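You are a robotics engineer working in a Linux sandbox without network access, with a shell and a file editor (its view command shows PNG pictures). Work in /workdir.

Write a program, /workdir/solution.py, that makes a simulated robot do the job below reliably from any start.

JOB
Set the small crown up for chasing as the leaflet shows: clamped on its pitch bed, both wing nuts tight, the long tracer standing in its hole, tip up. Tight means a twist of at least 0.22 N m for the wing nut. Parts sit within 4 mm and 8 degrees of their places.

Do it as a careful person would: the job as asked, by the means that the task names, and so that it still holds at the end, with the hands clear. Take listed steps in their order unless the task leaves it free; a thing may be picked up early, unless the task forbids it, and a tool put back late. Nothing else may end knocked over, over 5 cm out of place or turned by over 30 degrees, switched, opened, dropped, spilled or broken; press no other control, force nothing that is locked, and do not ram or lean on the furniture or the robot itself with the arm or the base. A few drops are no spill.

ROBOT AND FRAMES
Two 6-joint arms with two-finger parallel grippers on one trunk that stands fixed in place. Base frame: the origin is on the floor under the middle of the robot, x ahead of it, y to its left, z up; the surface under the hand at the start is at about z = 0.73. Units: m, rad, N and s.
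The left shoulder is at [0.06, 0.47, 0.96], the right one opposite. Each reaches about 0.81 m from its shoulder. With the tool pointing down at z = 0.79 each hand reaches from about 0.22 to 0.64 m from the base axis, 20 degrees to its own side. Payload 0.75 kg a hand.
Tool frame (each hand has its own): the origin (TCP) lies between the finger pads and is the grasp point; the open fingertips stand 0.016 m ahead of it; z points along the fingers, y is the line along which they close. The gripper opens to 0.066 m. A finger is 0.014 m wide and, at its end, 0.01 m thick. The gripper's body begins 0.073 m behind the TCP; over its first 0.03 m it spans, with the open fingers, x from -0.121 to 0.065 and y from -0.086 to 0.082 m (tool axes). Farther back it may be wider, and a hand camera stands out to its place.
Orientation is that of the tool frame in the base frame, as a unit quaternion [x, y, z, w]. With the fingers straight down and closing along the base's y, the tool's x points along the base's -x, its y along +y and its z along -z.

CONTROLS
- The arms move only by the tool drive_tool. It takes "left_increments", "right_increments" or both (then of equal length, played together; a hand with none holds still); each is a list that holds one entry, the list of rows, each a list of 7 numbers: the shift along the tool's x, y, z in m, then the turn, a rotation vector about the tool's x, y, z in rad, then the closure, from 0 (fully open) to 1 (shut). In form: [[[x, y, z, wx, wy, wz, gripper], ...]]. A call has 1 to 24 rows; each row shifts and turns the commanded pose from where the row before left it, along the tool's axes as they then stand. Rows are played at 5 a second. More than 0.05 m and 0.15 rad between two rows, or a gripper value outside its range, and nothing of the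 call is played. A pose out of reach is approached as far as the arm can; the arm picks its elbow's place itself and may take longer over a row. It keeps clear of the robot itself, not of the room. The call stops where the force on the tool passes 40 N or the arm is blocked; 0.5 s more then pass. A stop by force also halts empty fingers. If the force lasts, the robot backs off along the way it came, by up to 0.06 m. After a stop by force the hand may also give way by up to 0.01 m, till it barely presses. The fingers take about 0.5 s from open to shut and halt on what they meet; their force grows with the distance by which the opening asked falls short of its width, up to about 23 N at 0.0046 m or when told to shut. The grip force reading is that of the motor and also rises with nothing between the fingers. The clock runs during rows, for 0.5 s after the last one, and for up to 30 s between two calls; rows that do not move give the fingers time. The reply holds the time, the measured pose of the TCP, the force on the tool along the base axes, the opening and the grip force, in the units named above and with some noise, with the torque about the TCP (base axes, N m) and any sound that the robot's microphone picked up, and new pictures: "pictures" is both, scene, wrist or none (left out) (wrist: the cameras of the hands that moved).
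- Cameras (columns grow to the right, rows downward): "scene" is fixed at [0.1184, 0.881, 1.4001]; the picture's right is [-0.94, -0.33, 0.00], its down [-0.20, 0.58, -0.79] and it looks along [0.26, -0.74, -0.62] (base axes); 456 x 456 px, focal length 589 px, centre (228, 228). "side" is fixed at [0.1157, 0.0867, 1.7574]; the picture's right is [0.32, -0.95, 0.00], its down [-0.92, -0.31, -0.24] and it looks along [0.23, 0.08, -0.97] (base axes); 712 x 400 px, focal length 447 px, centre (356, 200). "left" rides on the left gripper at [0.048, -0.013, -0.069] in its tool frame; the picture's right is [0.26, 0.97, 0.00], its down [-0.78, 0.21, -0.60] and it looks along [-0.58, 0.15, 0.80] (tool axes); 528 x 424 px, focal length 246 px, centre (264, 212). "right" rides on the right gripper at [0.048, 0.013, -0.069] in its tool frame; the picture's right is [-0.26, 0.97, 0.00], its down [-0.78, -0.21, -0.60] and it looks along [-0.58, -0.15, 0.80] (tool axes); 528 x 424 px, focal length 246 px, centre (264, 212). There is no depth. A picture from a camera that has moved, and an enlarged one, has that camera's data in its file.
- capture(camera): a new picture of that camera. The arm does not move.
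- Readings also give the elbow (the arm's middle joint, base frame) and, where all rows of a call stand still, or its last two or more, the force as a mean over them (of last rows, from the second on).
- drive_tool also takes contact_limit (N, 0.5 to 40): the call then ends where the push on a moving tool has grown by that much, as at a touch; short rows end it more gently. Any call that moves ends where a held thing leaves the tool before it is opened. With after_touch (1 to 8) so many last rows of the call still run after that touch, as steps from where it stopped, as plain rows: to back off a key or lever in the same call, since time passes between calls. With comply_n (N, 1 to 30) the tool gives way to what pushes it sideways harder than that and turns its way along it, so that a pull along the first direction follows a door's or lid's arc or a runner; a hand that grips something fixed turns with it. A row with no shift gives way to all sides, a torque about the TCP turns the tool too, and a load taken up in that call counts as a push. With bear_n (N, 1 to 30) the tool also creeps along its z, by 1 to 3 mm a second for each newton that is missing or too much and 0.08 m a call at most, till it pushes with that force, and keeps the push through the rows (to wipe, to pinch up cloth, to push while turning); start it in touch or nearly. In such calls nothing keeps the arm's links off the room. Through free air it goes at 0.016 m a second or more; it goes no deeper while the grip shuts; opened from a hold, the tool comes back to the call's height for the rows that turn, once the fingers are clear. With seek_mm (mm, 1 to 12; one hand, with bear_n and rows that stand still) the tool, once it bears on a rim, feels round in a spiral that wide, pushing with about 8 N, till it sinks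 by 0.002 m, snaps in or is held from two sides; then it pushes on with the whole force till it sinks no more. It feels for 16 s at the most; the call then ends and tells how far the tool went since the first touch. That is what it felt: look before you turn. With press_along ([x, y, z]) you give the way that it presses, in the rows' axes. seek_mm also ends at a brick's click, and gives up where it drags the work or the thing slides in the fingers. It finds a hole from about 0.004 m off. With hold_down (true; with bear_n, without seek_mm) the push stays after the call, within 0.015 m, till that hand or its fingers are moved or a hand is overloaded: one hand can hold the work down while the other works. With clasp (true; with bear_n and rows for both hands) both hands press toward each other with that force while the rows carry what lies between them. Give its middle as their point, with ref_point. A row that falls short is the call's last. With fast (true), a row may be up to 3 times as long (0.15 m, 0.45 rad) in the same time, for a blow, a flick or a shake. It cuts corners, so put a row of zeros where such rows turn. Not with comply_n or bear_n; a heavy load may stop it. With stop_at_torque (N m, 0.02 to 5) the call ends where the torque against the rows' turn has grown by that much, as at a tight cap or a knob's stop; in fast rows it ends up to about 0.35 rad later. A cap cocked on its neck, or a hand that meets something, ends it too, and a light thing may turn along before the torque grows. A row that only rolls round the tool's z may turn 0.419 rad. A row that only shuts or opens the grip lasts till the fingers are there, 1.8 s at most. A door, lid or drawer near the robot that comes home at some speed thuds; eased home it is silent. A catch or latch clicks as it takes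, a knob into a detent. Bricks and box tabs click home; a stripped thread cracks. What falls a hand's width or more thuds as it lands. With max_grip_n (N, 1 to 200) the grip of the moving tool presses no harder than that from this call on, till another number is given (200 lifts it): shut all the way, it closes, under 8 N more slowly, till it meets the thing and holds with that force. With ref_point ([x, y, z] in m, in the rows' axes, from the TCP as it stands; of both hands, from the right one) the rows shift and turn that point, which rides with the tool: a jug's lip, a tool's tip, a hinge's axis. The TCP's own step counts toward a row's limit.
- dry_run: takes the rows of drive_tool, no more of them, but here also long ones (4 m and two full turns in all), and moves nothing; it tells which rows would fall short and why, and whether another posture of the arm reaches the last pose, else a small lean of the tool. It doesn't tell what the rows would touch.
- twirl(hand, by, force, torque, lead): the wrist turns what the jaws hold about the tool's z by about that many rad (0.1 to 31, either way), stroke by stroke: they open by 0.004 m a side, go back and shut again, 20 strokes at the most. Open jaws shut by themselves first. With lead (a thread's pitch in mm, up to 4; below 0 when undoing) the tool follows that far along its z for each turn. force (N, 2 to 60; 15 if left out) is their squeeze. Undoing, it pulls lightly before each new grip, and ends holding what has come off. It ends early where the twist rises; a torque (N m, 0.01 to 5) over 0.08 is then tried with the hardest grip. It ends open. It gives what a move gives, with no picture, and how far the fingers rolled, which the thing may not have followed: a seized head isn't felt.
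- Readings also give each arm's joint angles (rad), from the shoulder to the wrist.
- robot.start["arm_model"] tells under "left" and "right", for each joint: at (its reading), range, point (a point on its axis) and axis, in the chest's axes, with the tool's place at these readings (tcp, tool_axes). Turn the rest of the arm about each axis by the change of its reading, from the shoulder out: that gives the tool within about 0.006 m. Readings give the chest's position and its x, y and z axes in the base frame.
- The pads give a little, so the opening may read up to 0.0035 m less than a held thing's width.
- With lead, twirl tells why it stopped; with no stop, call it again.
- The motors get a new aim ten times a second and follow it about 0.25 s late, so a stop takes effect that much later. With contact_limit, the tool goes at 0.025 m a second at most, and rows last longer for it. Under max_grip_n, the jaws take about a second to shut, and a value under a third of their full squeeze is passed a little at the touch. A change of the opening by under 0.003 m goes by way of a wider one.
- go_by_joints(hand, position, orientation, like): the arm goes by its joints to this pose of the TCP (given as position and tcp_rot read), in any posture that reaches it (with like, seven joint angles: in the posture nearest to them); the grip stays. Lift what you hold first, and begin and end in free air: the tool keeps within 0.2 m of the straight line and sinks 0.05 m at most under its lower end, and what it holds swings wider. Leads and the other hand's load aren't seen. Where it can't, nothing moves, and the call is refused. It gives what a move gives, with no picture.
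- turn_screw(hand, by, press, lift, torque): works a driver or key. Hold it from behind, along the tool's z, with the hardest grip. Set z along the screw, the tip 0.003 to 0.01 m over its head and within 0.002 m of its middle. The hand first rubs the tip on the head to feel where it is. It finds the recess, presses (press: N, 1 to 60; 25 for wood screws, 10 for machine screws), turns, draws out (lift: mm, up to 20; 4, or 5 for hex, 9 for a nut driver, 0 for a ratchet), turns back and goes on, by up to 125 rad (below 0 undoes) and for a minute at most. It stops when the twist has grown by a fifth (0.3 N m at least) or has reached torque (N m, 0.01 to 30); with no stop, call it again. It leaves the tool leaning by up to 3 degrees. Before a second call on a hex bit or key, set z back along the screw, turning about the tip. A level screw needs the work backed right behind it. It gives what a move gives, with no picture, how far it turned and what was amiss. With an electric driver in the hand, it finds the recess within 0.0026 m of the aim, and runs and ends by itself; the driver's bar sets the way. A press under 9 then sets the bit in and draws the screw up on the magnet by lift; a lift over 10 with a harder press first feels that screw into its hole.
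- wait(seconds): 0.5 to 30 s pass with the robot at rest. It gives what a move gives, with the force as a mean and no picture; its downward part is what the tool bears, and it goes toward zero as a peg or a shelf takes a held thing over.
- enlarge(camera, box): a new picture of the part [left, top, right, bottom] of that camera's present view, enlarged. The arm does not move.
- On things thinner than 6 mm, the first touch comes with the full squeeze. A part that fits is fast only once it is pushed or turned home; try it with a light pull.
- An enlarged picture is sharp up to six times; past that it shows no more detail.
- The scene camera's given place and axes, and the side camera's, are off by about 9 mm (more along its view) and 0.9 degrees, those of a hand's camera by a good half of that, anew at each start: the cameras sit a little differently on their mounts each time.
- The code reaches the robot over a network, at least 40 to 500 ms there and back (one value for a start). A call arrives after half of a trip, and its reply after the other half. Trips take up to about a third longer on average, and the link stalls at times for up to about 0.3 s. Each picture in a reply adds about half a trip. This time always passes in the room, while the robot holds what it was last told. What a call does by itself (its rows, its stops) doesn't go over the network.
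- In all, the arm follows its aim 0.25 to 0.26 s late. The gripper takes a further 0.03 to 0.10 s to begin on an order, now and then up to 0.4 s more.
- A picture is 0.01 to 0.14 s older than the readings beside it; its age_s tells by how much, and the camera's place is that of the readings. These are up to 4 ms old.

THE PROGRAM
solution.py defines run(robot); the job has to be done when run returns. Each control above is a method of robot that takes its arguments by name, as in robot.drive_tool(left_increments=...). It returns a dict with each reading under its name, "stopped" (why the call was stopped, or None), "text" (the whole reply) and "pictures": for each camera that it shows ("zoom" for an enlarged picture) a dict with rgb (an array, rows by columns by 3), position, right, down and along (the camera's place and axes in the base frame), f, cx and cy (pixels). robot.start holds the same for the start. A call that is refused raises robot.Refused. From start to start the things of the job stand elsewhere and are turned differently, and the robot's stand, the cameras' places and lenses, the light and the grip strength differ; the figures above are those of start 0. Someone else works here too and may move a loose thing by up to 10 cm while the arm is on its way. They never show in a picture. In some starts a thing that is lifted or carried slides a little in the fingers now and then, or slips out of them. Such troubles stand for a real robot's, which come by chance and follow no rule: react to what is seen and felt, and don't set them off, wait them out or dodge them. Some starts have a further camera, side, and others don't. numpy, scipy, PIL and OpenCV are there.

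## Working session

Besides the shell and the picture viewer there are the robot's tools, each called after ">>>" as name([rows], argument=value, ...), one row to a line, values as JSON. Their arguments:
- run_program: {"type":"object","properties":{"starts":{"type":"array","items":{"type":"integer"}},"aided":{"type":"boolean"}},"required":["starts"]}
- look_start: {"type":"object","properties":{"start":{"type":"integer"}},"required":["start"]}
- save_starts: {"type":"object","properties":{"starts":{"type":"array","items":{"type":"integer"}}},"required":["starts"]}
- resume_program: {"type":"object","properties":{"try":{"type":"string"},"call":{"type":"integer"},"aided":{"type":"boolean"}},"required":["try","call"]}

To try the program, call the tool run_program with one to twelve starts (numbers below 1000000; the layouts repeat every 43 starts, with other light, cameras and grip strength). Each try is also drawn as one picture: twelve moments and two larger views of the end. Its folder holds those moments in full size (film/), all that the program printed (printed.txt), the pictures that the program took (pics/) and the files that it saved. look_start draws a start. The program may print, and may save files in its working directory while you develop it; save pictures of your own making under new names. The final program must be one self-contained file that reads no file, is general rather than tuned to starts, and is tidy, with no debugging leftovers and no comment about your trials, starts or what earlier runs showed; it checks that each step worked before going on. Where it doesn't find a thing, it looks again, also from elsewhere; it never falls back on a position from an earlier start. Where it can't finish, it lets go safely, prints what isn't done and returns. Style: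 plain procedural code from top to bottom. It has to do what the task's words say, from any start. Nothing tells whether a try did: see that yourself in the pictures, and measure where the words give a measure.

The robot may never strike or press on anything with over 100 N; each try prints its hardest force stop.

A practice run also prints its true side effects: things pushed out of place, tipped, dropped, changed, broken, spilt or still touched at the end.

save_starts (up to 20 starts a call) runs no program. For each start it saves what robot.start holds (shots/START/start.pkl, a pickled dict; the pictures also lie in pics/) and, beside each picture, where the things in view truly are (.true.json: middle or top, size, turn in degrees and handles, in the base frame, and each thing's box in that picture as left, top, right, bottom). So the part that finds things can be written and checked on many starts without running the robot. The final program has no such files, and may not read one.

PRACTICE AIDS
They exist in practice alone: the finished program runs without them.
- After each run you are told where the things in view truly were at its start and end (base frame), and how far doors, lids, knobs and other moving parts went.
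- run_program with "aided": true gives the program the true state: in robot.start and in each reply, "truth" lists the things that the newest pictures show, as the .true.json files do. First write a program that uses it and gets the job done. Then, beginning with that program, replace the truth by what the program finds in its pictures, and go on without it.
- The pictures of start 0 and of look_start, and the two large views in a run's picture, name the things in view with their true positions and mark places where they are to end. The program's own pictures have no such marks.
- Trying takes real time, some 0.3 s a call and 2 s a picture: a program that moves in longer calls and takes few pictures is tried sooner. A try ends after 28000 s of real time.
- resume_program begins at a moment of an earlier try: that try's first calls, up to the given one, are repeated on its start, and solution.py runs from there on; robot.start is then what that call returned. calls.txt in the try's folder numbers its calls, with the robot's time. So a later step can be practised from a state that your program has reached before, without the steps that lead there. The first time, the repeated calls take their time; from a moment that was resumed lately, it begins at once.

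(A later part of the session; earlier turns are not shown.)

```bash
cd /workdir && cat src/j_plan.py src/k_handle.py
```

```text
# ---------------------------------------------------------------- planning grasps and places in between

HOVER, MOVE_COST, BASE_TOP = 0.045, 3.0, 0.0316


def open_gap(grasp, letting_go=False):
    return min(grasp['width'] + 0.006, 0.066) if letting_go else grasp['gap']


def reach_costs(hand, tools):
    """How awkward these tool poses, and the hovers over them, are for the arm; infinite where it cannot take them."""
    lean = np.arccos(np.clip(-tools[..., 2, 2], -1, 1))
    costs = np.where(lean < 62 * DEG, (lean / 0.7) ** 2, np.inf)
    for height in (0, HOVER):
        reached = costs < np.inf
        angles = angles_for(hand, shift(z=height) @ tools[reached])
        margin = np.minimum(angles - LOWEST, HIGHEST - angles)
        strain = (np.clip(1 - margin / (0.2, 0.2, 0.35, 0.2, 0.3, 0.3), 0, None) ** 2).sum(-1)
        costs[reached] += np.where((margin > 0.03).all(-1), 0.6 * strain, np.inf)
    return costs


def room_cost(pose, gap, parts):
    """How cramped the open hand is in this pose and on its way there; infinite where it would touch something."""
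    points = hand_skin(gap)
    tips = points[:, 2] > 0.005
    points = apply(pose, points)
    below = min(clearance(points[tips] + (0, 0, rise), parts) - (rise > 0) * 0.002 for rise in (0, 0.006, 0.02))
    around = min(clearance(points[~tips] + (0, 0, rise), parts) for rise in (0, 0.015, 0.03))
    if below < 0.0003 or around < 0.003:
        return np.inf
    return max(1 - below / 0.003, 0) ** 2 + 2 * max(1 - around / 0.012, 0) ** 2


def resting_places(thing, pose):
    """Poses in which the part, from this one, could be put down on the board or the base, clear of everything else."""
    spots = [(x, y, 0) for x in np.arange(-0.12, 0.19, 0.03) for y in np.arange(-0.33, 0.34, 0.03)]
    spots += [(x, y, BASE_TOP) for x in (-0.06, -0.03, 0, 0.03, 0.06) for y in (-0.055, -0.07, -0.085, -0.1)
              if np.hypot(x, y + 0.085) > 0.025 or thing['kind'] != 'nut']
    corners = np.array(oblong(*((-half, half) for half in thing['footprint']), 0))
    points = shape_skin(thing['shape'])
    parts = obstacles(thing)
    around = {z: [part for part in parts if part[2][2] > z + 0.002] for z in (0, BASE_TOP)}
    rests = [rest for k, rest in enumerate(thing['rests']) if k == 0 or rest[2, :3] @ pose[2, :3] > 0.7]
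    if thing['kind'] == 'nut' and len(rests) > 1:
        rests[0] = ON_RIM
    places = []
    for spot in spots:
        low, high = ((-0.077, -0.115), (0.077, -0.037)) if spot[2] else ((-0.135, -0.355), (0.205, 0.355))
        for place in turns(shift(*spot), 12):
            under = apply(place, corners)[:, :2]
            if (under > low).all() and (under < high).all():
                place = place if spot[2] else PLACES['bench'] @ place
                places += [place @ rest for rest in rests
                           if clearance(apply(place @ rest, points), around[spot[2]], 0.013) > 0.012]
    return places


def cheapest_way(costs, goals):
    """The cheapest chain of (pose, hand and grasp, next pose) from pose 0 to one of the poses 1 to `goals`."""
    to_go = np.full(len(costs), np.inf)
    to_go[1:goals + 1] = 0
    stages = []
    for _ in range(3 if len(costs) > goals + 1 else 1):
        setting = costs + to_go[:, None]
        setting[0] = np.inf
        target = setting.argmin(0)
        taking = costs + setting.min(0) + MOVE_COST
        stages.append((taking.argmin(1), target))
        to_go = taking.min(1)
        to_go[1:goals + 1] = 0
    way, at = [], 0
    for grasp, target in reversed(stages):
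        if at == 0 or at > goals:
            way.append((at, grasp[at], target[grasp[at]]))
            at = way[-1][2]
    return to_go[0], way


def floor_costs(thing, places):
    """How cramped each grasp is, in each of these resting places, by the top that the part rests on alone."""
    costs, points = {}, shape_skin(thing['shape'])
    for pose in places:
        if tuple(pose[2].round(4)) not in costs:
            top = shift(z=BASE_TOP * (apply(pose, points)[:, 2].min() > 0.02))
            floor = placed_parts([block((-900, 900), (-900, 900), (-90, 0))], top)
            costs[tuple(pose[2].round(4))] = [room_cost(pose @ grasp['tool'], grasp['gap'], floor)
                                              for grasp in thing['grasps']]
    return [costs[tuple(pose[2].round(4))] for pose in places]


def plan(thing, goals, hands=HANDS, shunned=()):
    """The hand, the grasp and the pose for the part's next move toward one of the goals, and whether that is a goal.

    Shunned are the hands and grasps that have failed, in the goal or else in taking the part up.
    """
    grasps, parts, best = thing['grasps'], obstacles(thing), None
    for staged in (False, True):
        places = resting_places(thing, thing['pose']) if staged else []
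        places = [place for place in places if norm(between(place, thing['pose']) * (9, 9, 9, 1, 1, 1)) > 0.15]
        poses = np.array([thing['pose'], *goals, *places])
        tools = poses[:, None] @ np.array([grasp['tool'] for grasp in grasps])
        tools[0] = [thing['pose'] @ grasp['approach'] for grasp in grasps]
        rooms = np.array([[0.0] * len(grasps)] * (1 + len(goals)) + floor_costs(thing, places))
        costs = np.stack([reach_costs(hand, tools) + rooms + [grasp['cost'] / 2 for grasp in grasps]
                          for hand in HANDS], 1)
        at_goal = costs[1:len(goals) + 1]
        at_goal *= 2
        at_goal[:, [hand not in hands for hand in HANDS]] = np.inf
        at_goal[..., [grasp['rough'] for grasp in grasps]] = np.inf
        for in_goal, hand, grasp in shunned:
            (at_goal if in_goal else costs[:1])[:, HANDS.index(hand), grasp] += 1.5
        known = set()
        for _ in range(1500):
            cost, way = cheapest_way(costs.reshape(len(poses), -1), len(goals))
            new = {(pose, k % len(grasps)) for start, k, end in way for pose in (start, end)} - known
            if not new or cost == np.inf:
                break
            known |= new
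            for pose, k in new:
                room = room_cost(tools[pose, k], open_gap(grasps[k], 0 < pose <= len(goals)), parts)
                costs[pose, :, k] += max(room - rooms[pose, k], 0)
        if cost < np.inf and not new:
            _, k, end = way[0]
            best = dict(hand=HANDS[k // len(grasps)], grasp=k % len(grasps), start=poses[0], pose=poses[end],
                        last=end <= len(goals), cost=cost)
            if cost < 2 * MOVE_COST + 0.3:
                break
    return best


# ---------------------------------------------------------------- picking up and putting down

EMPTY = 0.0012


def rise(hand, by=HOVER):
    slide(hand, shift(z=by) @ tool(hand), 0.008, rest=1)


def held_pose(hand):
    return tool(hand) @ ARMS[hand]['held']['in_hand']


def still_held(hand):
    """Tells whether the fingers still hold their part; notes if it has to be looked for, or has turned in them."""
    thing, gap = ARMS[hand]['held'], NOW[hand + '_finger_gap']
    if thing is not None and gap < EMPTY:
        thing['last'] = middle_of(thing, held_pose(hand)) * (1, 1, 0) + (0, 0, 0.015)
        ARMS[hand]['held'] = None
    elif thing is not None and abs(gap - thing['grasp']['width']) > 0.007:
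        thing['grasp'] = dict(thing['grasp'], width=gap, rough=True)
    return ARMS[hand]['held'] is not None


def check_held(hand, view=None):
    """Finds anew how the held part sits in the fingers; tells whether that could be seen."""
    if not still_held(hand) or ARMS[hand]['held']['grasp']['rough']:
        return False
    view = view or snap(hand)
    thing, pinch = ARMS[hand]['held'], view['tool'] @ shift(*PINCH)
    spread = spread_of(view['tool'], (3, 1, 3), thing['wobble'])
    near = close_up(hand, view, corners_of(thing, view['tool'] @ thing['in_hand']), min(thing['zoom'], 2))
    for shifts, swings in (((0,), (0,)), ((-0.005, 0, 0.005), (-36, -24, -12, 0, 12, 24, 36))):
        starts = [pinch @ shift(x, 0, z) @ spin(1, swing * DEG) @ shift(*-PINCH) @ thing['in_hand']
                  for x in shifts for z in shifts for swing in swings]
        fits = match(view, thing, starts, spread, (16, 8, 4, 3))
        score, pose = match(near, thing, [pose for _, pose in fits[:3]], spread, (12, 6, 4, 3))[0]
        if score > thing['sure']:
            break
    if score > 0.7 * thing['sure']:
        thing['in_hand'] = inv(view['tool']) @ pose
    return score > 0.7 * thing['sure']


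def take(hand, thing, grasp):
    """Picks the part up; tells whether it is in the hand."""
    arm = ARMS[hand]
    park(OTHER[hand])
    arm['grip'] = grip_for(grasp['gap'])
    if not travel(hand, shift(z=HOVER) @ thing['pose'] @ grasp['approach']) or not confirm(hand, thing):
        return False
    goal = thing['pose'] @ grasp['approach']
    if not has_room(hand, goal, grasp['gap'], thing):
        return False
    slide(hand, shift(z=0.021) @ goal, 0.008, rest=1)
    if lower(hand, goal, PINCH) > 0.0035:
        rise(hand)
        look_round(goal[:3, 3])
        return False
    set_grip(hand, 1.0)
    gap = NOW[hand + '_finger_gap']
    if gap < EMPTY or not (grasp['rough'] or -0.005 < gap - grasp['width'] < 0.004):
        set_grip(hand, grip_for(grasp['gap']))
        rise(hand)
        forget(thing)
        return False
    off = to_pose(to_six(inv(tool(hand)) @ goal) * (1, 0, 1, 0, 1, 0))
    thing.update(in_hand=off @ inv(grasp['tool']), grasp=grasp, taken=thing['pose'], pose=None, seated=False)
    arm['held'] = thing
    rise(hand)
    return still_held(hand)


def has_room(hand, pose, gap, but=None):
    """Whether the arm reaches this pose of the tool, and the hover over it, without pressing on anything."""
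    return (in_range(angles_for(hand, np.array([pose, shift(z=HOVER) @ pose]))).all()
            and clearance(apply(pose, hand_skin(gap)), obstacles(but)) > -0.002)


def let_go(hand):
    """Opens the fingers as far as there is room, and lifts the hand off."""
    thing, gap = ARMS[hand]['held'], ARMS[hand]['held']['grasp']['gap']
    if clearance(apply(tool(hand), hand_skin(gap)), obstacles()) < 0:
        gap = open_gap(thing['grasp'], True)
    thing['pose'], ARMS[hand]['held'] = held_pose(hand), None
    set_grip(hand, grip_for(gap))
    rise(hand)


def carry_over(hand, poses):
    """Carries the held part over the first of the poses that suits the way it sits in the fingers; returns that."""
    thing, gap = ARMS[hand]['held'], NOW[hand + '_finger_gap']
    for attempt in range(4):
        if not still_held(hand) or thing['grasp']['rough']:
            return None
        pose = next((pose for pose in poses if has_room(hand, pose @ inv(thing['in_hand']), gap)), None)
        if pose is None:
            return None
        if travel(hand, shift(z=HOVER) @ pose @ inv(thing['in_hand'])):
            before, view = thing['in_hand'], snap(hand)
            sighted = sight_base(hand, view)
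            if not check_held(hand, view):
                return None
            change = between(before, thing['in_hand'])
            if attempt == 0 and not sighted:
                check_clamp(hand)
            elif norm(change[:3]) < 0.004 and norm(change[3:]) < 5 * DEG:
                return pose
    return None


def sink(hand, pose, mouth=0.0):
    """Lowers the held part from over a pose, letting it be guided below the mouth; returns how far above it stays."""
    thing = ARMS[hand]['held']
    goal = pose @ inv(thing['in_hand'])
    slide(hand, shift(z=max(mouth + 0.016, 0.021)) @ goal, 0.008, rest=1)
    return lower(hand, shift(z=-0.001) @ goal, apply(thing['in_hand'], thing['foot']), mouth - 0.004,
                 np.clip(mouth - 0.0025, 0.0025, 0.0065) if mouth else np.inf) - 0.001


def put_down(hand, pose=None):
    """Lays the held part down: in this pose if it can, else where it came from or in the nearest free place."""
    thing = ARMS[hand]['held']
    places = sorted(resting_places(thing, thing['taken']), key=lambda place: norm(between(thing['taken'], place)))
    places = [thing['taken'], *places] if pose is None else [pose, thing['taken'], *places]
    for _ in range(4):
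        gap, grip = NOW[hand + '_finger_gap'], inv(thing['in_hand'])
        pose = next((pose for pose in places if has_room(hand, shift(z=0.003) @ pose @ grip, gap)), thing['taken'])
        arrived = travel(hand, shift(z=HOVER) @ pose @ grip)
        check_held(hand)
        if arrived and still_held(hand) and sink(hand, pose) < 0.008 or not still_held(hand):
            break
        rise(hand, 0.02)
        places = [place for place in places if norm(place[:3, 3] - pose[:3, 3]) > 0.05]
    else:
        sink(hand, shift(z=-0.1) @ held_pose(hand))
    if still_held(hand):
        let_go(hand)
        thing['pose'] = pose
        if thing['grasp']['rough']:
            forget(thing)


def is_at(thing, pose, goal, play=0.003):
    """Whether the part in this pose sits in the goal, or no more than `play` straight over it."""
    off = apply(pose, thing['marks']) - apply(goal, thing['marks'])
    return norm(off[:, :2]).max() < thing['leeway'] and -0.004 < off[:, 2].min() and off[:, 2].max() < play


def is_seated(hand, thing, goals):
    """Looks from where the hand is whether the part sits in the first of the goals, or in another one."""
    thing.update(pose=goals[0], seated=True)
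    thing['seated'] = confirm(hand, thing, goals[1:]) and any(is_at(thing, thing['pose'], goal) for goal in goals)
    return thing['seated']


def insert(hand, goals):
    """Sets the held part into the first goal that suits, and lets go; tells whether it is seen to sit there."""
    thing = ARMS[hand]['held']
    for x, y in ((0, 0), (0, 0), (1, 0), (-1, 0), (0, 1), (0, -1)):
        pose = carry_over(hand, goals)
        if pose is None:
            break
        left = sink(hand, shift(x * 0.0012, y * 0.0012) @ pose, thing['mouth'])
        check_held(hand)
        if still_held(hand) and not thing['grasp']['rough'] and is_at(thing, held_pose(hand), pose, thing['play']):
            let_go(hand)
            return is_seated(hand, thing, [pose, *goals])
        rise(hand, HOVER - left)
    if still_held(hand) or norm(thing['last'] - middle_of(thing, goals[0]) * (1, 1, 0)) > 0.035:
        return False
    set_grip(hand, 0.0)
    return is_seated(hand, thing, goals)


def seat(thing, goals, hands=HANDS):
    """Brings the part into one of its goals by as many moves as it takes; returns the hand that did it, or None."""
    shunned, missed = [], None
    for _ in range(14):
        if not find([thing]):
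            return None
        if missed and norm(between(missed['start'], thing['pose'])[:3]) < 0.005:
            shunned.append((False, missed['hand'], missed['grasp']))
        move, missed = plan(thing, goals, hands, shunned), None
        if move is None:
            look_round(middle_of(thing, thing['pose']))
            move = thing['pose'] is not None and plan(thing, goals, hands, shunned)
            if not move:
                return None
        hand = move['hand']
        if not take(hand, thing, thing['grasps'][move['grasp']]):
            missed = move
        elif not (check_held(hand) and move['last']):
            if still_held(hand):
                put_down(hand, None if move['last'] else move['pose'])
            missed = move
        elif insert(hand, sorted(goals, key=lambda goal: norm(between(goal, move['pose'])))):
            return hand
        else:
            if not check_clamp(hand) and still_held(hand):
                shunned.append((True, hand, move['grasp']))
            if still_held(hand):
                put_down(hand)
    return None
```

```bash
cd /workdir && cat src/l_nuts.py src/y_job.py src/z_main.py; cat build.sh; cat exp/full.py; cat exp/harness.py; cat exp/aid.py
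```

```text
# ---------------------------------------------------------------- turning the wing nuts

# The fingers stand as a loose cage on both sides of the wings, and the wrist sweeps these round half a turn a stroke.
CAGE, AJAR, WIDE, STROKE_END, CAGE_POINT = 0.023, 0.033, 0.056, 2.9, (0, 0, 0.011)
NUT_STARTED, NUT_HOME, TIGHT = 0.1225, 0.1146, 0.46


def twist(hand):
    """The torque against a clockwise turn of the wrist, its own friction included."""
    return -np.array(NOW[hand + '_torque']) @ read_tool(hand)[:3, 2]


def wrist_angle(hand):
    return SIDE[hand] * read_angles(hand)[5]


def turning_pose(hand, nut_pose):
    """The pose, as upright as the arm allows and square to the wings, from which a stroke begins; None if too far."""
    place = nut_pose[:3, 3]
    for lean in np.arange(0, 23, 2) * DEG:
        tips = max(place[2] + 0.008, 0.1225 + 0.006 * np.sin(lean))
        pose = shift(*place[:2], tips + 0.005) @ spin(2, heading(hand, place)) @ spin(1, -lean) @ DOWN
        pose = pose @ shift(z=-CAGE_POINT[2])
        angles = angles_for(hand, pose)
        if in_range(angles) and angles[2] > 0.62:
            wings, angle = nut_pose[:3, 0] @ pose[:3, :2], SIDE[hand] * angles[5]
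            return pose @ spin(2, (angle + np.arctan2(wings[1], wings[0]) + 2.6) % np.pi - 2.6 - angle)
    return None


def see_nut(hand, nut, stud):
    """Finds the nut's height and the way of its wings; tells whether it is still upright on its stud."""
    view = snap(hand)
    starts = [shift(*stud, nut['pose'][2, 3]) @ spin(2, angle * DEG) for angle in range(0, 180, 15)]
    fits = match(view, nut, starts, spread_of(np.eye(4), (1, 1, 1.5), (1.5, 1.5, 10)), (16, 8, 4, 3))
    score, pose = fits[0]
    if score > 0.8 * nut['sure'] and norm(pose[:2, 3] - stud) < 0.003:
        nut['pose'] = shift(*stud, pose[2, 3]) @ spin(2, np.arctan2(pose[1, 0], pose[0, 0]))
    return score > 0.8 * nut['sure'] and norm(pose[:2, 3] - stud) < 0.003


def stroke(hand, nut):
    """Sinks over the wings, sweeps them round and rises again; returns the twist that they resisted with."""
    pose = turning_pose(hand, nut['pose'])
    ARMS[hand]['grip'] = grip_for(AJAR)
    roll(hand, SIDE[hand] * angles_for(hand, pose)[5])
    slide(hand, shift(z=0.01) @ pose, 0.008, rest=1)
    lower(hand, pose, CAGE_POINT)
    ARMS[hand]['grip'] = grip_for(CAGE)
    relax(hand)
    roll(hand, wrist_angle(hand) + 0.35)
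    free = twist(hand)
    roll(hand, STROKE_END, 0.17 if nut['pose'][2, 3] > NUT_HOME + 0.0012 else 0.09, stop_at_torque=0.18)
    while twist(hand) - free < TIGHT and wrist_angle(hand) < STROKE_END - 0.1:
        if not play(hand, [ARMS[hand]['aim'] @ spin(2, 0.08)], rest=1):
            break
    resisted = twist(hand) - free
    if resisted > 0.15:
        roll(hand, wrist_angle(hand) - 0.15)
    ARMS[hand]['grip'] = grip_for(AJAR)
    rise(hand, 0.024)
    ARMS[hand]['grip'] = grip_for(WIDE)
    roll(hand, max(wrist_angle(hand) - 3.9, -2.6))
    return resisted


def tighten(hand, nut, stud):
    """Turns the nut down its stud till it is tight; tells whether it is."""
    park(OTHER[hand])
    ARMS[hand]['grip'] = grip_for(WIDE)
    pose = turning_pose(hand, nut['pose'])
    if pose is None or not travel(hand, pose @ shift(z=-HOVER)):
        return False
    resisted = 0.0
    for _ in range(25):
        if not see_nut(hand, nut, stud) or turning_pose(hand, nut['pose']) is None:
            break
        if resisted >= TIGHT:
            return abs(nut['pose'][2, 3] - NUT_HOME) < 0.0025
        resisted = stroke(hand, nut)
    return False


def retighten(hand, nut, stud):
    """Tightens the nut, with a look at the clamp after each try that fails; tells whether it is tight."""
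    for _ in range(3):
        if tighten(hand, nut, stud):
            return True
        check_clamp(hand)
    return False


def fasten(stud):
    """Puts a loose nut on this stud and tightens it; returns the hand, the nut and the stud, or None."""
    goals = turns(shift(*stud, NUT_STARTED), 24)
    hands = [hand for hand in HANDS if turning_pose(hand, shift(*stud, NUT_HOME)) is not None]
    loose = [thing for thing in THINGS.values() if thing['kind'] == 'nut' and not thing['seated']]
    if not hands:
        return None
    find(loose)
    nut = min(loose, key=lambda nut: np.inf if nut['pose'] is None else norm(nut['pose'][:2, 3] - stud))
    for _ in range(4):
        hand = seat(nut, goals, hands)
        if hand is None:
            return None
        if retighten(hand, nut, stud):
            return hand, nut, stud
        if nut['pose'][2, 3] < NUT_STARTED - 0.002:
            return None
        nut['seated'] = False
    return None


# ---------------------------------------------------------------- the job

GOALS = {'bed': [shift(0, 0.0245, 0.0237)], 'crown': [shift(0, 0.0198, 0.0702) @ spin(2, 90 * DEG) @ LYING],
         'bar': turns(shift(0, 0.046, 0.103), 2), 'tracer': turns(shift(0, -0.085, 0.0583), 2)}
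STEPS = ['bed in the pocket', 'crown on the bed', 'bar over the studs', 'first wing nut tight',
         'second wing nut tight', 'both wing nuts tried again', 'tracer in its hole']


def get_ready(start):
    """Finds the clamp, learns the arms' errors and looks for the loose parts; tells whether the work can begin."""
    set_up_arms(start)
    PLACES['bench'] = np.eye(4)
    THINGS.clear()
    for name in ('bed', 'crown', 'bar', 'nut', 'other nut', 'tracer'):
        new_thing(name, name.split()[-1])
    if not find_base(start) or not all(calibrate(hand) for hand in HANDS):
        print('The clamp was not seen well enough.')
        return False
    find(list(THINGS.values()))
    return True


def do_steps(to_do):
    """Takes the leaflet's steps in their order, and strikes each off the list once it has been checked."""
    for name in ('bed', 'crown', 'bar'):
        if seat(THINGS[name], GOALS[name]) is None:
            return
        to_do.pop(0)
    fastened = []
    for stud in np.array(STUDS[::-1]) * MM:
        fastened.append(fasten(stud))
        if fastened[-1] is None:
            return
        to_do.pop(0)
    if not retighten(*fastened[0]):
        return
    to_do.pop(0)
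    if seat(THINGS['tracer'], GOALS['tracer']):
        to_do.pop(0)


def leave():
    """Lays down what the hands still hold and takes them out of the way."""
    for hand in HANDS:
        if still_held(hand):
            put_down(hand)
    for hand in HANDS:
        park(hand)


def run(robot):
    ROBOT['robot'] = robot
    to_do = list(STEPS)
    try:
        if get_ready(robot.start):
            do_steps(to_do)
    except robot.Refused as refusal:
        print(f'A call was refused: {refusal}')
    try:
        leave()
    except robot.Refused as refusal:
        to_do.append(f'hands clear ({refusal})')
    print(f'Not done: {", ".join(to_do)}.' if to_do else 'The crown is set up for chasing.')
#!/bin/bash
# usage: build.sh [main file]
cd /workdir; cat src/[a-y]_*.py ${@:-src/z_main.py} > solution.py
python3 -c "import ast;ast.parse(open('solution.py').read())" && wc -l solution.py
def main(robot):
    to_do = list(STEPS)
    ok = get_ready(robot.start); checkpoint('ready')
    if ok: do_steps(to_do)
    leave()
    print('RESULT', to_do or 'OK', 'calls', COUNT['n'], 't', NOW['clock'])


# ================= dev harness
import pickle, time, os, traceback, warnings
warnings.simplefilter('ignore')
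np.set_printoptions(precision=2, suppress=True, linewidth=200)
LOG = []; COUNT = {'n': 0}; VIEWS = []; TRUTH = {}
_call = call
def call(control, **a):
    r = _call(control, **a); COUNT['n'] += 1
    LOG.append((control, a, {k: v for k, v in r.items() if k != 'pictures'}))
    if r.get('stopped'): print('  [%d %s] STOP' % (COUNT['n'], control), r['stopped'])
    if r.get('truth'): TRUTH['last'] = r['truth']
    return r
_read_view = read_view
def read_view(hand, picture):
    v = _read_view(hand, picture)
    VIEWS.append(dict(new=1, hand=hand, n=COUNT['n'], rgb=picture['rgb'], f=picture['f'], cx=picture['cx'], cy=picture['cy'], shot=v['shot'], gap=NOW[hand + '_finger_gap'], errors=ARMS[hand]['errors'].copy(), foot=ARMS[hand]['foot'].copy(), board=v['board'], mount=ARMS[hand]['mount'],
        things={k: (None if t['pose'] is None else t['pose'].copy()) for k, t in THINGS.items()}, truth=TRUTH.get('last'),
        held=None if ARMS[hand]['held'] is None else (ARMS[hand]['held']['name'], ARMS[hand]['held']['in_hand'].copy())))
    return v
def checkpoint(name):
    pickle.dump((ARMS, THINGS, {k: v for k, v in NOW.items() if k != 'pictures'}, COUNT['n'], TRUTH), open(f'ck_{name}.pkl', 'wb'))
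    print('CK', name, 'call', COUNT['n'])
def restore(path):
    a, t, n, COUNT['n'], tr = pickle.load(open('/workdir/runs/' + path, 'rb'))
    ARMS.update(a); THINGS.update(t); NOW.update(n); TRUTH.update(tr)
def fmt(pose):
    return '%s %s' % ((pose[:3, 3] * 1e3).round(1), Rotation.from_matrix(pose[:3, :3]).as_euler('xyz', degrees=True).round(1))
def show(hand, tag=''):
    print(tag, '#%d t%.0f' % (COUNT['n'], NOW['clock']), fmt(tool(hand) @ inv(DOWN)), 'F', NOW[hand + '_force'], 'T', NOW[hand + '_torque'], 'gap', NOW[hand + '_finger_gap'], NOW[hand + '_gripper_force'])
_print = print; OUT = []
def print(*a):
    if not OUT: OUT.append(open('dev.txt', 'w', buffering=1))
    _print(*a, file=OUT[0])
    if str(a[0]).startswith(('RESULT', 'Traceback')): _print(*a)
def run(robot):
    ROBOT['robot'] = robot
    if robot.start.get('truth'): TRUTH['start'] = TRUTH['last'] = robot.start['truth']
    try:
        main(robot)
    except Exception:
        print(traceback.format_exc())
    for v in VIEWS: v['rgb'] = cv2.imencode('.png', v['rgb'])[1]
    pickle.dump((LOG, VIEWS), open('log.pkl', 'wb'))
def tpose(t):
    c=[u for u in TRUTH['start'] if u['name']=='chasing clamp'][0]['centre']
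    A=PLACES['bench']@shift(*(np.array(t['centre'])-[c[0],c[1],.745])); y=t.get('yaw',0)*DEG
    k={'pitch bed':'bed','clamp bar':'bar','wing nut':'nut','long tracer':'tracer','small pitch-filled crown':'crown'}.get(t['name'])
    return k,A
def tr(thing,pose=None):
    if 'start' not in TRUTH or not any(u['name']=='chasing clamp' for u in TRUTH['start']): return ''
    c=[(tpose(t)[1][:3,3],t) for t in TRUTH['last'] if tpose(t)[0]==thing['kind']]
    if not c: return 'T none'
    m=middle_of(thing,pose) if pose is not None else thing['last'] if thing['last'] is not None else np.zeros(3)
    p,t=min(c,key=lambda a:norm(a[0]-m))
    return 'T%s y%s t%s'%((p*1e3).round().astype(int) if pose is None else ((m-p)*1e3).round(1),t.get('yaw'),t.get('tilt'))
def P(*a): print('#%d'%COUNT['n'],*a)
def tag(name):
    if VIEWS: VIEWS[-1].setdefault('tags',[]).append(name)
LAST={}
_match=match
def match(view,thing,*a):
    r=_match(view,thing,*a); LAST['score']=r[0][0] if r else 0; LAST['pose']=r[0][1] if r else None; return r
_refit=refit
def refit(hand,view,thing,fits):
    r=_refit(hand,view,thing,fits); LAST['score'],LAST['pose']=r[1:]; return r
_study=study
def study(hand,view,thing,place):
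    r=_study(hand,view,thing,place); tag('study '+thing['name']); VIEWS[-1]['fit']=(thing['kind'],LAST['pose'])
    P(' study',thing['name'],'s%.2f'%LAST['score'],'NONE %s'%(place*1e3).round() if r is None else fmt(r),tr(thing,r)); return r
_confirm=confirm
def confirm(hand,thing,*o):
    a=thing['pose']; r=_confirm(hand,thing,*o); tag('confirm '+thing['name']); VIEWS[-1]['fit']=(thing['kind'],LAST['pose']); d=between(a,LAST['pose'])
    P(' confirm',thing['name'],r or 'FAIL','s%.2f'%LAST['score'],'moved',(d[:3]*1e3).round(1),(d[3:]/DEG).round(1),tr(thing,thing['pose'])); return r
_ch=check_held
def check_held(hand,view=None):
    t=ARMS[hand]['held']
    if t is None: return _ch(hand,view)
    a=t['in_hand'].copy(); ok=_ch(hand,view)
    if t['grasp']['rough']: P('  rough gap',NOW[hand+'_finger_gap'],tr(t,tool(hand)@t['in_hand'])); return ok
    tag('held '+t['name']); VIEWS[-1]['fit']=(t['kind'],LAST['pose'])
    d=between(a,t['in_hand']); P('  held',ok or 'FAIL','s%.2f'%LAST['score'],'moved',(d[:3]*1e3).round(1),(d[3:]/DEG).round(1),'gap',NOW[hand+'_finger_gap'],'at',fmt(tool(hand)@t['in_hand']),tr(t,tool(hand)@t['in_hand'])); return ok
_sh=still_held
def still_held(hand):
    t=ARMS[hand]['held']; r=_sh(hand)
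    if t is not None and not r: P('  LOST',t['name'],(t['last']*1e3).round())
    return r
_sb=sight_base
def sight_base(hand,view):
    c=view['camera'].copy(); ok=_sb(hand,view)
    if ARMS[hand]['held'] is not None: P('  sight',hand,ok,(between(c,view['camera'])*1e3).round(1))
    return ok
_lo=lower
def lower(hand,goal,point,*a,**k):
    n=COUNT['n']; m=_lo(hand,goal,point,*a,**k)
    if LAST.get('quiet'): LAST['low']='%d %s'%(COUNT['n']-n,((apply(tool(hand),point)-apply(goal,point))*1e3).round(1)); return m
    P('  lower',COUNT['n']-n,((apply(tool(hand),point)-apply(goal,point))*1e3).round(1),(between(goal,tool(hand))[3:]/DEG).round(1),'F',NOW[hand+'_force']); return m
_plan=plan
def plan(thing,*a):
    t0=time.time(); p=_plan(thing,*a); P('plan',thing['name'],p and (p['hand'],'g%d w%d%s l%d>%d'%(p['grasp'],thing['grasps'][p['grasp']]['width']*1e3,'R'*thing['grasps'][p['grasp']]['rough'],*[round(np.arccos(np.clip(-(Q@thing['grasps'][p['grasp']]['tool'])[2,2],-1,1))/DEG) for Q in (thing['pose'],p['pose'])]),fmt(p['pose']),bool(p['last']),round(float(p['cost']),1)),'%.1fs'%(time.time()-t0)); return p
_take=take
def take(hand,thing,grasp):
    r=_take(hand,thing,grasp)
    if not r: P(' TAKE FAILED',thing['name'],NOW[hand+'_finger_gap'])
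    return r
_travel=travel
def travel(hand,goal,**k):
    n=COUNT['n']; r=_travel(hand,goal,**k)
    if not r: P(' TRAVEL FAILED',hand,fmt(goal@inv(DOWN)),angles_for(hand,goal),'no route' if n==COUNT['n'] else NOW['text'][-200:] if not NOW['stopped'] else '')
    return r
_put_down=put_down
def put_down(hand,pose=None):
    P(' put_down','BACK' if pose is None else ''); return _put_down(hand,pose)
_seat=seat
def seat(thing,*a):
    r=_seat(thing,*a); P('SEAT',thing['name'],r or 'FAILED','t',NOW['clock']); checkpoint(thing['name'].replace(' ','_')); return r
_stroke=stroke
def stroke(hand,nut):
    LAST['quiet']=1; LAST['z']=[]; r=_stroke(hand,nut); LAST['quiet']=0; LAST['stroke']='stroke %s tips %s tw %.2f'%(LAST.get('low'),np.array(LAST['z']).round().astype(int),r); return r
_roll=roll
def roll(hand,*a,**k):
    r=_roll(hand,*a,**k); LAST.setdefault('z',[]).append(apply(tool(hand),(0,0,.016))[2]*1e3); return r
_cc=check_clamp
def check_clamp(hand):
    b=PLACES['bench'].copy(); r=_cc(hand); tag('clamp'); VIEWS[-1]['fit']=None; P(' check_clamp',r and 'MOVED '+fmt(b@inv(PLACES['bench'])),[(t['centre'],t['yaw']) for t in TRUTH.get('last',[]) if t['name']=='chasing clamp']); return r
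_see_nut=see_nut
def see_nut(hand,nut,stud):
    r=_see_nut(hand,nut,stud); tag('see '+nut['name']); VIEWS[-1]['fit']=('nut',LAST['pose'])
    P('  ',LAST.pop('stroke',''),'see',r or 'FAIL','s%.2f'%LAST['score'],fmt(LAST['pose']),tr(nut,nut['pose'])); return r
_tighten=tighten
def tighten(hand,nut,stud):
    r=_tighten(hand,nut,stud); P('TIGHTEN',nut['name'],r or 'FAILED','t',NOW['clock']); checkpoint('tight_'+nut['name'].replace(' ','_')); return r
_wiggle=wiggle
def wiggle(hand):
    z=tool(hand)[2,3]; _wiggle(hand); P('   wiggle sank %.1f'%((z-tool(hand)[2,3])*1e3),NOW[hand+'_force'])
```

```bash
cd /workdir && tail -n 24 src/h_parts.py; echo ------; cut -c1-230 runs/042_start80/dev.txt | head -120
```

```text
    'nut': dict(shape=NUT, colour='brass', grasps=NUT_GRASPS, rests=[np.eye(4), shift(z=0.0092) @ TIPPED], perches=[],
                footprint=(0.012, 0.012), sure=0.48, zoom=4, mouth=0.002, foot=(0, 0, 0), play=0.002, wobble=(5, 6, 6),
                marks=[(0, 0, 0)], leeway=0.0026),
    'tracer': dict(shape=TRACER, colour='steel', grasps=TRACER_GRASPS, rests=turns(shift(z=0.0049) @ LYING, 4)[:2],
                   perches=[shift(z=0.019) @ LYING], footprint=(0.047, 0.005), sure=0.48, zoom=4, mouth=0.021,
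                   foot=(0, 0, -0.047), play=0.008, wobble=(2, 6, 2), marks=[(0, 0, -0.02)], leeway=0.004),
}


def inner_points(shape, low, high):
    """About 300 points spread through the shape."""
    points = np.random.default_rng(0).uniform(low, high, (4000, 3))
    depths = [(points @ part['faces'][:, :3].T + part['faces'][:, 3]).max(1) for part in shape
              if part['faces'] is not None]
    return points[np.min(depths, 0) < -0.0008][:300]


def new_thing(name, kind):
    shape = KINDS[kind]['shape']
    corners = np.vstack([part['corners'] for part in shape])
    low, high = corners.min(0), corners.max(0)
    THINGS[name] = dict(KINDS[kind], name=name, kind=kind, pose=None, last=None, taken=None, seated=False,
                        middle=(low + high) / 2, size=norm(high - low) / 2, inner=inner_points(shape, low, high))
    return THINGS[name]
------
#46  study bed s0.76 [135.3 309.8  -1.4] [  0.4  -2.1 124.4] T[ 0.7 -0.6 -1.4] y34.0 t0
#48  study crown s0.67 [-39.8 245.1  34.6] [ 9.3 89.5 99.7] T[ 0.2  0.1 -0.4] y0.0 t90
#52  study bar s0.81 [ -28.2 -267.4    6.6] [-0.3 -4.7 95.8] T[-0.2  0.2 -1. ] y-174.0 t5
#55  study nut s0.73 [ 108.7 -336.7    0.3] [ -0.2  -0.  161.7] T[-0.3  0.3  0.2] y162.0 t0
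#58  study other nut s0.75 [  51.8 -269.7    0.1] [ 0.1 -0.2 58.8] T[-0.2  0.3  0. ] y-121.0 t0
#61  study tracer s0.61 [ 132.5 -284.7   18.7] [-92.6  89.5 -92.6] T[-0.3  0.3 -0.3] y-90.0 t90
CK ready call 61
#61 plan bed ('left', 'g27 w55 l2>0', '[ 0.  24.5 23.7] [0. 0. 0.]', True, 4.5) 1.4s
#64  confirm bed True s0.72 moved [-0.5  0.1  1.1] [-0.7 -0.1  0.1] T[ 0.1 -0.2 -0.3] y34.0 t0
#72   lower 7 [-2.1  1.  -2. ] [ 0.8  0.3 -0.1] F [-10.1, 1.5, 1.6]
#75   held True s0.65 moved [-0.4  0.4  0.2] [ 0.  -0.6 -0. ] gap 0.056 at [129.6 313.3  33.9] [  0.9  -3.3 124.4] T[ 0.3 -0.3 -0.1] y35.0 t1
#78   sight left True [ 0.3  0.1 -0.1  0.1  0.5  0. ]
#78   held True s0.67 moved [0.3 0.3 0.3] [ 0.  -0.2 -0. ] gap 0.056 at [ 0.1 24.6 68.1] [-0.1  0.  -0.3] T[ 1.2 -0.4  0.1] y-90.0 t2
#90   lower 11 [0.9 0.1 2. ] [-0.1 -0.1  0. ] F [-9.9, 9.4, 1.5]
#91   held True s0.68 moved [-0.  -0.1  0.5] [ 0.  -0.9 -0. ] gap 0.0561 at [ 0.7 24.6 24.1] [-1.  -0.1  0.1] T[ 0.7 -0.1 -0.9] y-90.0 t2
#94  confirm bed True s0.76 moved [-0.2  0.6  0.2] [-1.  -0.   0.2] T[-0.2  0.4 -0.1] y-90.0 t0
#94 SEAT bed left t 178.7
CK bed call 94
#94 plan crown ('left', 'g9 w57 l1>0', '[ 0.  19.8 70.2] [-90.  90.   0.]', True, 3.9) 0.4s
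#96  confirm crown True s0.66 moved [-1.3 -0.3  0.4] [-0.2 -0.1  0. ] T[-0.2 -0.2 -0. ] y0.0 t90
#106   lower 9 [ 0.3 -0.4 -0.8] [-0.  -0.2 -0.1] F [0.4, 1.4, 2.7]
#109   held True s0.62 moved [-0.4  0.8 -0.3] [ 0.1 -0.1 -0.3] gap 0.0574 at [-43.7 246.   75.4] [ 56.1  89.4 146.9] T[ 1.3 -1.   0.4] y7.0 t90
  [110 drive_tool] STOP stopped in row 8 (left hand): the held thing left the tool; the commanded pose is now the measured one
#110  TRAVEL FAILED left [ -0.8  33.8 124.1] [  0.1   0.1 -90.3] [ 0.75  0.82  0.92  0.04  1.39 -0.74] 
#110   LOST crown [  9. 129.  15.]
#113  check_clamp False [([0.467, 0.052, 0.807], -90.0)]
#127  study crown s0.68 [-40.7 240.8  34.5] [ 15.8  89.5 106.4] T[ 0.3  0.8 -0.5] y0.0 t90
#127 plan crown ('left', 'g9 w57 l1>0', '[ 0.  19.8 70.2] [-90.  90.   0.]', True, 3.9) 0.1s
#129  confirm crown True s0.64 moved [-0.5 -0.6 -0.1] [-0.2 -0.2 -0.5] T[-0.2  0.1 -0.6] y0.0 t90
#138   lower 8 [ 1.1 -0.2 -0.4] [-0.4 -0.1  0.1] F [1.0, -0.3, 2.7]
#141   held True s0.60 moved [-0.6  0.7 -0.7] [-1.  -0.2 -0. ] gap 0.0578 at [-43.4 241.4  75.7] [-11.4  89.6  78.9] T[ 0.6 -0.6  0.7] y0.0 t90
#143   sight left True [ 0.   0.  -0.1 -0.1 -0.3 -0.2]
#143   held True s0.61 moved [-0.   0.2  0. ] [ 0.3  0.9 -0.2] gap 0.0578 at [ -1.   19.8 115.9] [ 24.1  89.1 114.2] T[ 1.  -0.2 -0.1] y0.0 t90
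#156   lower 12 [ 1.6 -0.2  1.1] [ 0.  -0.4  0. ] F [-1.9, 1.0, 5.0]
#157   held True s0.62 moved [ 0.2 -0.1  0.3] [-0.3  1.2  0.1] gap 0.0578 at [ 1.5 19.8 70. ] [-28.7  88.6  61.3] T[ 1.5 -0.2 -0. ] y0.0 t90
#160  confirm crown True s0.62 moved [0.4 0.8 0.3] [ 0.8 -0.2 -0.2] T[0.4 0.6 0.5] y0.0 t90
#160 SEAT crown left t 270.2
CK crown call 160
#160 plan bar ('right', 'g5 w24 l5>0', '[-30.  -70.   34.6] [0. 0. 0.]', False, 6.2) 2.7s
#163  confirm bar FAIL s0.11 moved [-9.4 -4.9  0. ] [ 0.1  0.  -1.6] T[  -4 -243   12] y46.0 t90
#163  TAKE FAILED bar 0.0441
#166  study bar s0.27 NONE [  -1. -241.    7.] T[  -4 -243   12] y40.0 t90
#169  study bar s0.39 NONE [  -7. -235.    7.] T[  -4 -243   12] y40.0 t90
#171  study bar s0.31 NONE [   5. -250.    7.] T[  -4 -243   12] y40.0 t90
#183  study bar s0.29 NONE [   8. -250.    7.] T[  -4 -243   12] y40.0 t90
#186  study bar s0.42 NONE [  -4. -238.    7.] T[  -4 -243   12] y40.0 t90
#188  study bar s0.33 NONE [   5. -250.    7.] T[  -4 -243   12] y40.0 t90
#191  study bar s0.38 NONE [  -1. -244.    7.] T[  -4 -243   12] y40.0 t90
#194  study bar s0.41 NONE [  -7. -235.    7.] T[  -4 -243   12] y40.0 t90
#196  study bar s0.30 NONE [   5. -250.    7.] T[  -4 -243   12] y40.0 t90
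#216  study bar s0.29 NONE [  -1. -244.    7.] T[  -4 -243   12] y40.0 t90
#219  study bar s0.41 NONE [  -7. -235.    7.] T[  -4 -243   12] y40.0 t90
#222  study bar s0.47 NONE [   5. -250.    7.] T[  -4 -243   12] y40.0 t90
#225  study bar s0.38 NONE [  -1. -244.    7.] T[  -4 -243   12] y40.0 t90
#228  study bar s0.38 NONE [  -7. -235.    7.] T[  -4 -243   12] y40.0 t90
#230  study bar s0.31 NONE [   5. -250.    7.] T[  -4 -243   12] y40.0 t90
#232  study bar s0.51 NONE [  -1. -244.    7.] T[  -4 -243   12] y40.0 t90
#236  study bar s0.38 NONE [  -7. -235.    7.] T[  -4 -243   12] y40.0 t90
#239  study bar s0.48 NONE [   5. -250.    7.] T[  -4 -243   12] y40.0 t90
#256  study bar s0.40 NONE [  -4. -244.    7.] T[  -4 -243   12] y40.0 t90
#259  study bar s0.42 NONE [  -7. -235.    7.] T[  -4 -243   12] y40.0 t90
#261  study bar s0.30 NONE [   5. -250.    7.] T[  -4 -243   12] y40.0 t90
#265  study bar s0.51 NONE [  -1. -244.    7.] T[  -4 -243   12] y40.0 t90
#269  study bar s0.39 NONE [  -7. -235.    7.] T[  -4 -243   12] y40.0 t90
#272  study bar s0.48 NONE [   5. -250.    7.] T[  -4 -243   12] y40.0 t90
#272 SEAT bar FAILED t 536.7
CK bar call 272
RESULT ['bar over the studs', 'first wing nut tight', 'second wing nut tight', 'both wing nuts tried again', 'tracer in its hole'] calls 273 t 542.7
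```

```bash
cd /workdir && cut -c1-230 runs/042_start110/dev.txt | tail -60
```

```text
#368    stroke 5 [-0.6  0.  -2.2] tips [150 126 127 152] tw 0.01 see True s0.74 [ 68.4  45.9 117.9] [ 0.5  0.4 30.5] T[ 0.   0.  -0.1] y-150.0 t0
#382    stroke 6 [-1.7  1.3 -4.5] tips [153 122 125 150] tw 0.05 see True s0.75 [ 68.5  46.1 117.2] [ 0.4  0.5 30.4] T[ 0.   0.  -0.8] y30.0 t0
#394    stroke 4 [-1.2  0.2  0.7] tips [148 125 131 157] tw 0.08 see True s0.72 [ 68.3  46.1 116.9] [ 0.4  0.1 31.1] T[ 0.   0.  -0.1] y-149.0 t0
#407    stroke 5 [-0.   0.6 -4. ] tips [159 122 127 154] tw 0.07 see True s0.71 [ 68.3  46.  116. ] [ 0.3  0.2 31.2] T[ 0.   0.  -0.1] y31.0 t0
#421    stroke 6 [-0.5  1.2 -0.5] tips [154 129 127 153] tw 0.08 see True s0.73 [ 68.4  46.2 115.7] [ 0.6  0.1 30.9] T[ 0.   0.  -0.4] y-149.0 t0
#435    stroke 5 [-1.3  1.1 -1. ] tips [152 128 127 152] tw 0.09 see True s0.74 [ 68.3  46.  115.1] [ 0.4  0.2 31. ] T[0. 0. 0.] y31.0 t0
  [446 drive_tool] STOP stopped in row 17 (left hand): the torque grew by the amount asked; the commanded pose is now the measured one
  [449 drive_tool] STOP stopped in row 1 (left hand): the held thing left the tool; the commanded pose is now the measured one
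#452    stroke 6 [-0.5  0.9 -0.3] tips [153 127 127 127 173] tw 0.59 see True s0.68 [ 67.9  46.  114.7] [ -0.2  -0.1 157.5] T[ 0.   0.  -0.4] y-23.0 t0
#452 TIGHTEN other nut True t 854.7
CK tight_other_nut call 452
#452 plan nut ('right', 'g15 w40 l21>20', '[-120. -120.    0.] [ 0.  0. 90.]', False, 6.7) 4.2s
#457  confirm nut True s0.64 moved [ 0.2 -0.2  0.2] [ 0.2 -0.2  0.2] T[ 0.2 -0.2 -0.4] y-39.0 t0
#466   lower 8 [ 0.9 -0.4 -0.2] [-0.8 -0.5 -0. ] F [-7.4, -2.6, 3.3]
#470   held True s0.67 moved [ 0.1  0.7 -0.4] [-0.7  0.9  0.1] gap 0.0395 at [ 185.7 -344.6   40.2] [  0.5   0.1 140.7] T[-0.3  0.5 -0.9] y-39.0 t1
#470  put_down 
#473   held True s0.64 moved [ 1.2  0.1 -1. ] [ 0.1 -0.5  0.3] gap 0.0395 at [-123.3 -115.4   48.2] [-0.6 -0.7 90. ] T[-0.4  0.5  0.1] y-90.0 t1
#482   lower 8 [0.6 0.  0.8] [-0.  -0.4 -0.1] F [-3.0, -4.5, 5.2]
#484 plan nut ('left', 'g10 w40 l0>0', '[-68.   46.  122.5] [0. 0. 0.]', True, 3.0) 0.0s
#488  confirm nut True s0.59 moved [-0.1  0.2 -0.5] [ 0.4  0.9 -0.2] T[-1.   0.1 -0.6] y-90.0 t0
#497   lower 8 [-1.2  2.5 -0.9] [0.6 0.5 0. ] F [-6.9, 10.9, 2.6]
#501   held True s0.60 moved [-0.9 -0.1 -1. ] [-0.6 -0.4 -0. ] gap 0.0392 at [-122.  -116.    44.1] [ 1.4 -0.6 89.5] T[-1.7  0.9  0. ] y-90.0 t1
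#504   sight left True [-0.1  0.  -0.   0.  -0.   0. ]
#505   held True s0.65 moved [-0.4  0.2  0.7] [-0.3  0.3 -0.3] gap 0.0392 at [-67.2  46.3 169.7] [-0.3  0.   0.2] T[-0.2  1.3 -0.4] y-180.0 t1
#518   lower 12 [-0.1  0.6  0.9] [-0.4 -0.5  0.1] F [-4.0, 3.6, 8.6]
#520   held True s0.62 moved [-0.3 -0.1 -0.1] [ 0.2 -1.3  0.6] gap 0.0392 at [-68.   46.9 122.5] [ 0.9 -0.7 -0.5] T[-0.1  0.7  0.5] y-180.0 t0
#524  confirm nut True s0.57 moved [0.4 0.1 0. ] [ -0.7  -0.6 179.8] T[0.3 0.1 0.5] y-180.0 t0
#524 SEAT nut left t 964.1
CK nut call 524
#526     see True s0.74 [-67.7  45.9 122.7] [ 0.8 -0.1  0.9] T[0.  0.  0.6] y-180.0 t0
#538    stroke 4 [-0.2 -0.2 -0.7] tips [176 130 130 155] tw 0.05 see True s0.73 [-67.6  45.5 122.1] [-0.1 -0.  21.5] T[0. 0. 0.] y22.0 t0
#551    stroke 5 [-0.1 -0.3 -1.3] tips [155 128 128 153] tw 0.11 see True s0.76 [-67.9  45.8 121.4] [-0.3  0.1 21.7] T[0.  0.  0.3] y-158.0 t0
#563    stroke 4 [ 0.6 -0.2 -0. ] tips [154 129 129 154] tw 0.10 see True s0.76 [-67.7  45.7 120.9] [ 0.1 -0.1 21.2] T[ 0.   0.  -0.1] y21.0 t0
#576    stroke 5 [ 0.1  0.5 -1.6] tips [154 127 127 152] tw 0.10 see True s0.73 [-67.7  45.9 120.5] [ 0.3 -0.1 22.1] T[0.  0.  0.4] y-159.0 t0
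#588    stroke 4 [ 1.   0.5 -0. ] tips [152 129 129 154] tw 0.03 see True s0.74 [-67.8  45.9 119.8] [-0.3  0.1 21.6] T[0.  0.  0.7] y22.0 t0
#601    stroke 5 [-0.1 -0.2 -0.1] tips [155 128 129 154] tw 0.03 see True s0.74 [-67.8  45.8 119.3] [-0.1 -0.1 19.5] T[0.  0.  0.2] y-160.0 t0
#613    stroke 4 [ 0.4  0.  -0.1] tips [154 127 126 151] tw 0.05 see True s0.72 [-67.8  45.9 118.4] [ 0.3  0.4 21.5] T[0.  0.  0.3] y21.0 t0
#625    stroke 4 [ 0.2 -0.4 -0.2] tips [153 126 126 152] tw 0.07 see True s0.74 [-67.7  46.  118.2] [-0.2 -0.3 21.1] T[0.  0.  0.2] y-158.0 t0
#637    stroke 4 [ 0.6 -0.4  0.3] tips [153 127 126 150] tw -0.01 see True s0.72 [-67.7  45.7 117.7] [ 0.3 -0.2 20.6] T[0.  0.  0.7] y20.0 t0
#650    stroke 5 [-0.7  0.9 -1.8] tips [151 124 124 151] tw 0.05 see True s0.73 [-67.8  45.6 116.8] [-0.  -0.1 21.7] T[0.  0.  0.7] y-158.0 t0
#662    stroke 4 [ 0.9 -0.7 -0.4] tips [151 124 125 149] tw 0.06 see True s0.72 [-67.6  45.6 115.7] [-0.   0.4 17.1] T[ 0.   0.  -0.3] y17.0 t0
#675    stroke 4 [-0.3  0.7  0.2] tips [150 124 123 147] tw 0.11 see True s0.72 [-67.6  46.  115.3] [ 0.1 -0.2 22.3] T[0.  0.  0.3] y-158.0 t0
  [685 drive_tool] STOP stopped in row 16 (left hand): the torque grew by the amount asked; the commanded pose is now the measured one
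  [688 drive_tool] STOP stopped in row 1 (left hand): the held thing left the tool; the commanded pose is now the measured one
#691    stroke 5 [-0.6 -0.5 -0.8] tips [148 122 123 122 161] tw 0.61 see True s0.69 [-68.   46.2 114.5] [ -0.1   0.1 157.1] T[ 0.   0.  -0.5] y157.0 t0
#691 TIGHTEN nut True t 1253.3
CK tight_nut call 691
#691  TRAVEL FAILED left [ 68.   46.  183.7] [  0.    0.  -22.5] [ 0.59  0.98  0.42 -0.    1.77  0.21] no route
#691 TIGHTEN other nut FAILED t 1253.3
CK tight_other_nut call 691
#694  check_clamp False [([0.467, 0.102, 0.807], -90.0)]
#694  TRAVEL FAILED left [ 68.   46.  183.7] [  0.    0.  -22.5] [ 0.59  0.98  0.42 -0.    1.77  0.21] no route
#694 TIGHTEN other nut FAILED t 1258.8
CK tight_other_nut call 694
#696  check_clamp False [([0.467, 0.102, 0.807], -90.0)]
#696  TRAVEL FAILED left [ 68.   46.  183.7] [  0.    0.  -22.5] [ 0.59  0.98  0.42 -0.    1.77  0.21] no route
#696 TIGHTEN other nut FAILED t 1260.9
CK tight_other_nut call 696
#698  check_clamp False [([0.467, 0.102, 0.807], -90.0)]
RESULT ['both wing nuts tried again', 'tracer in its hole'] calls 699 t 1267.2
```

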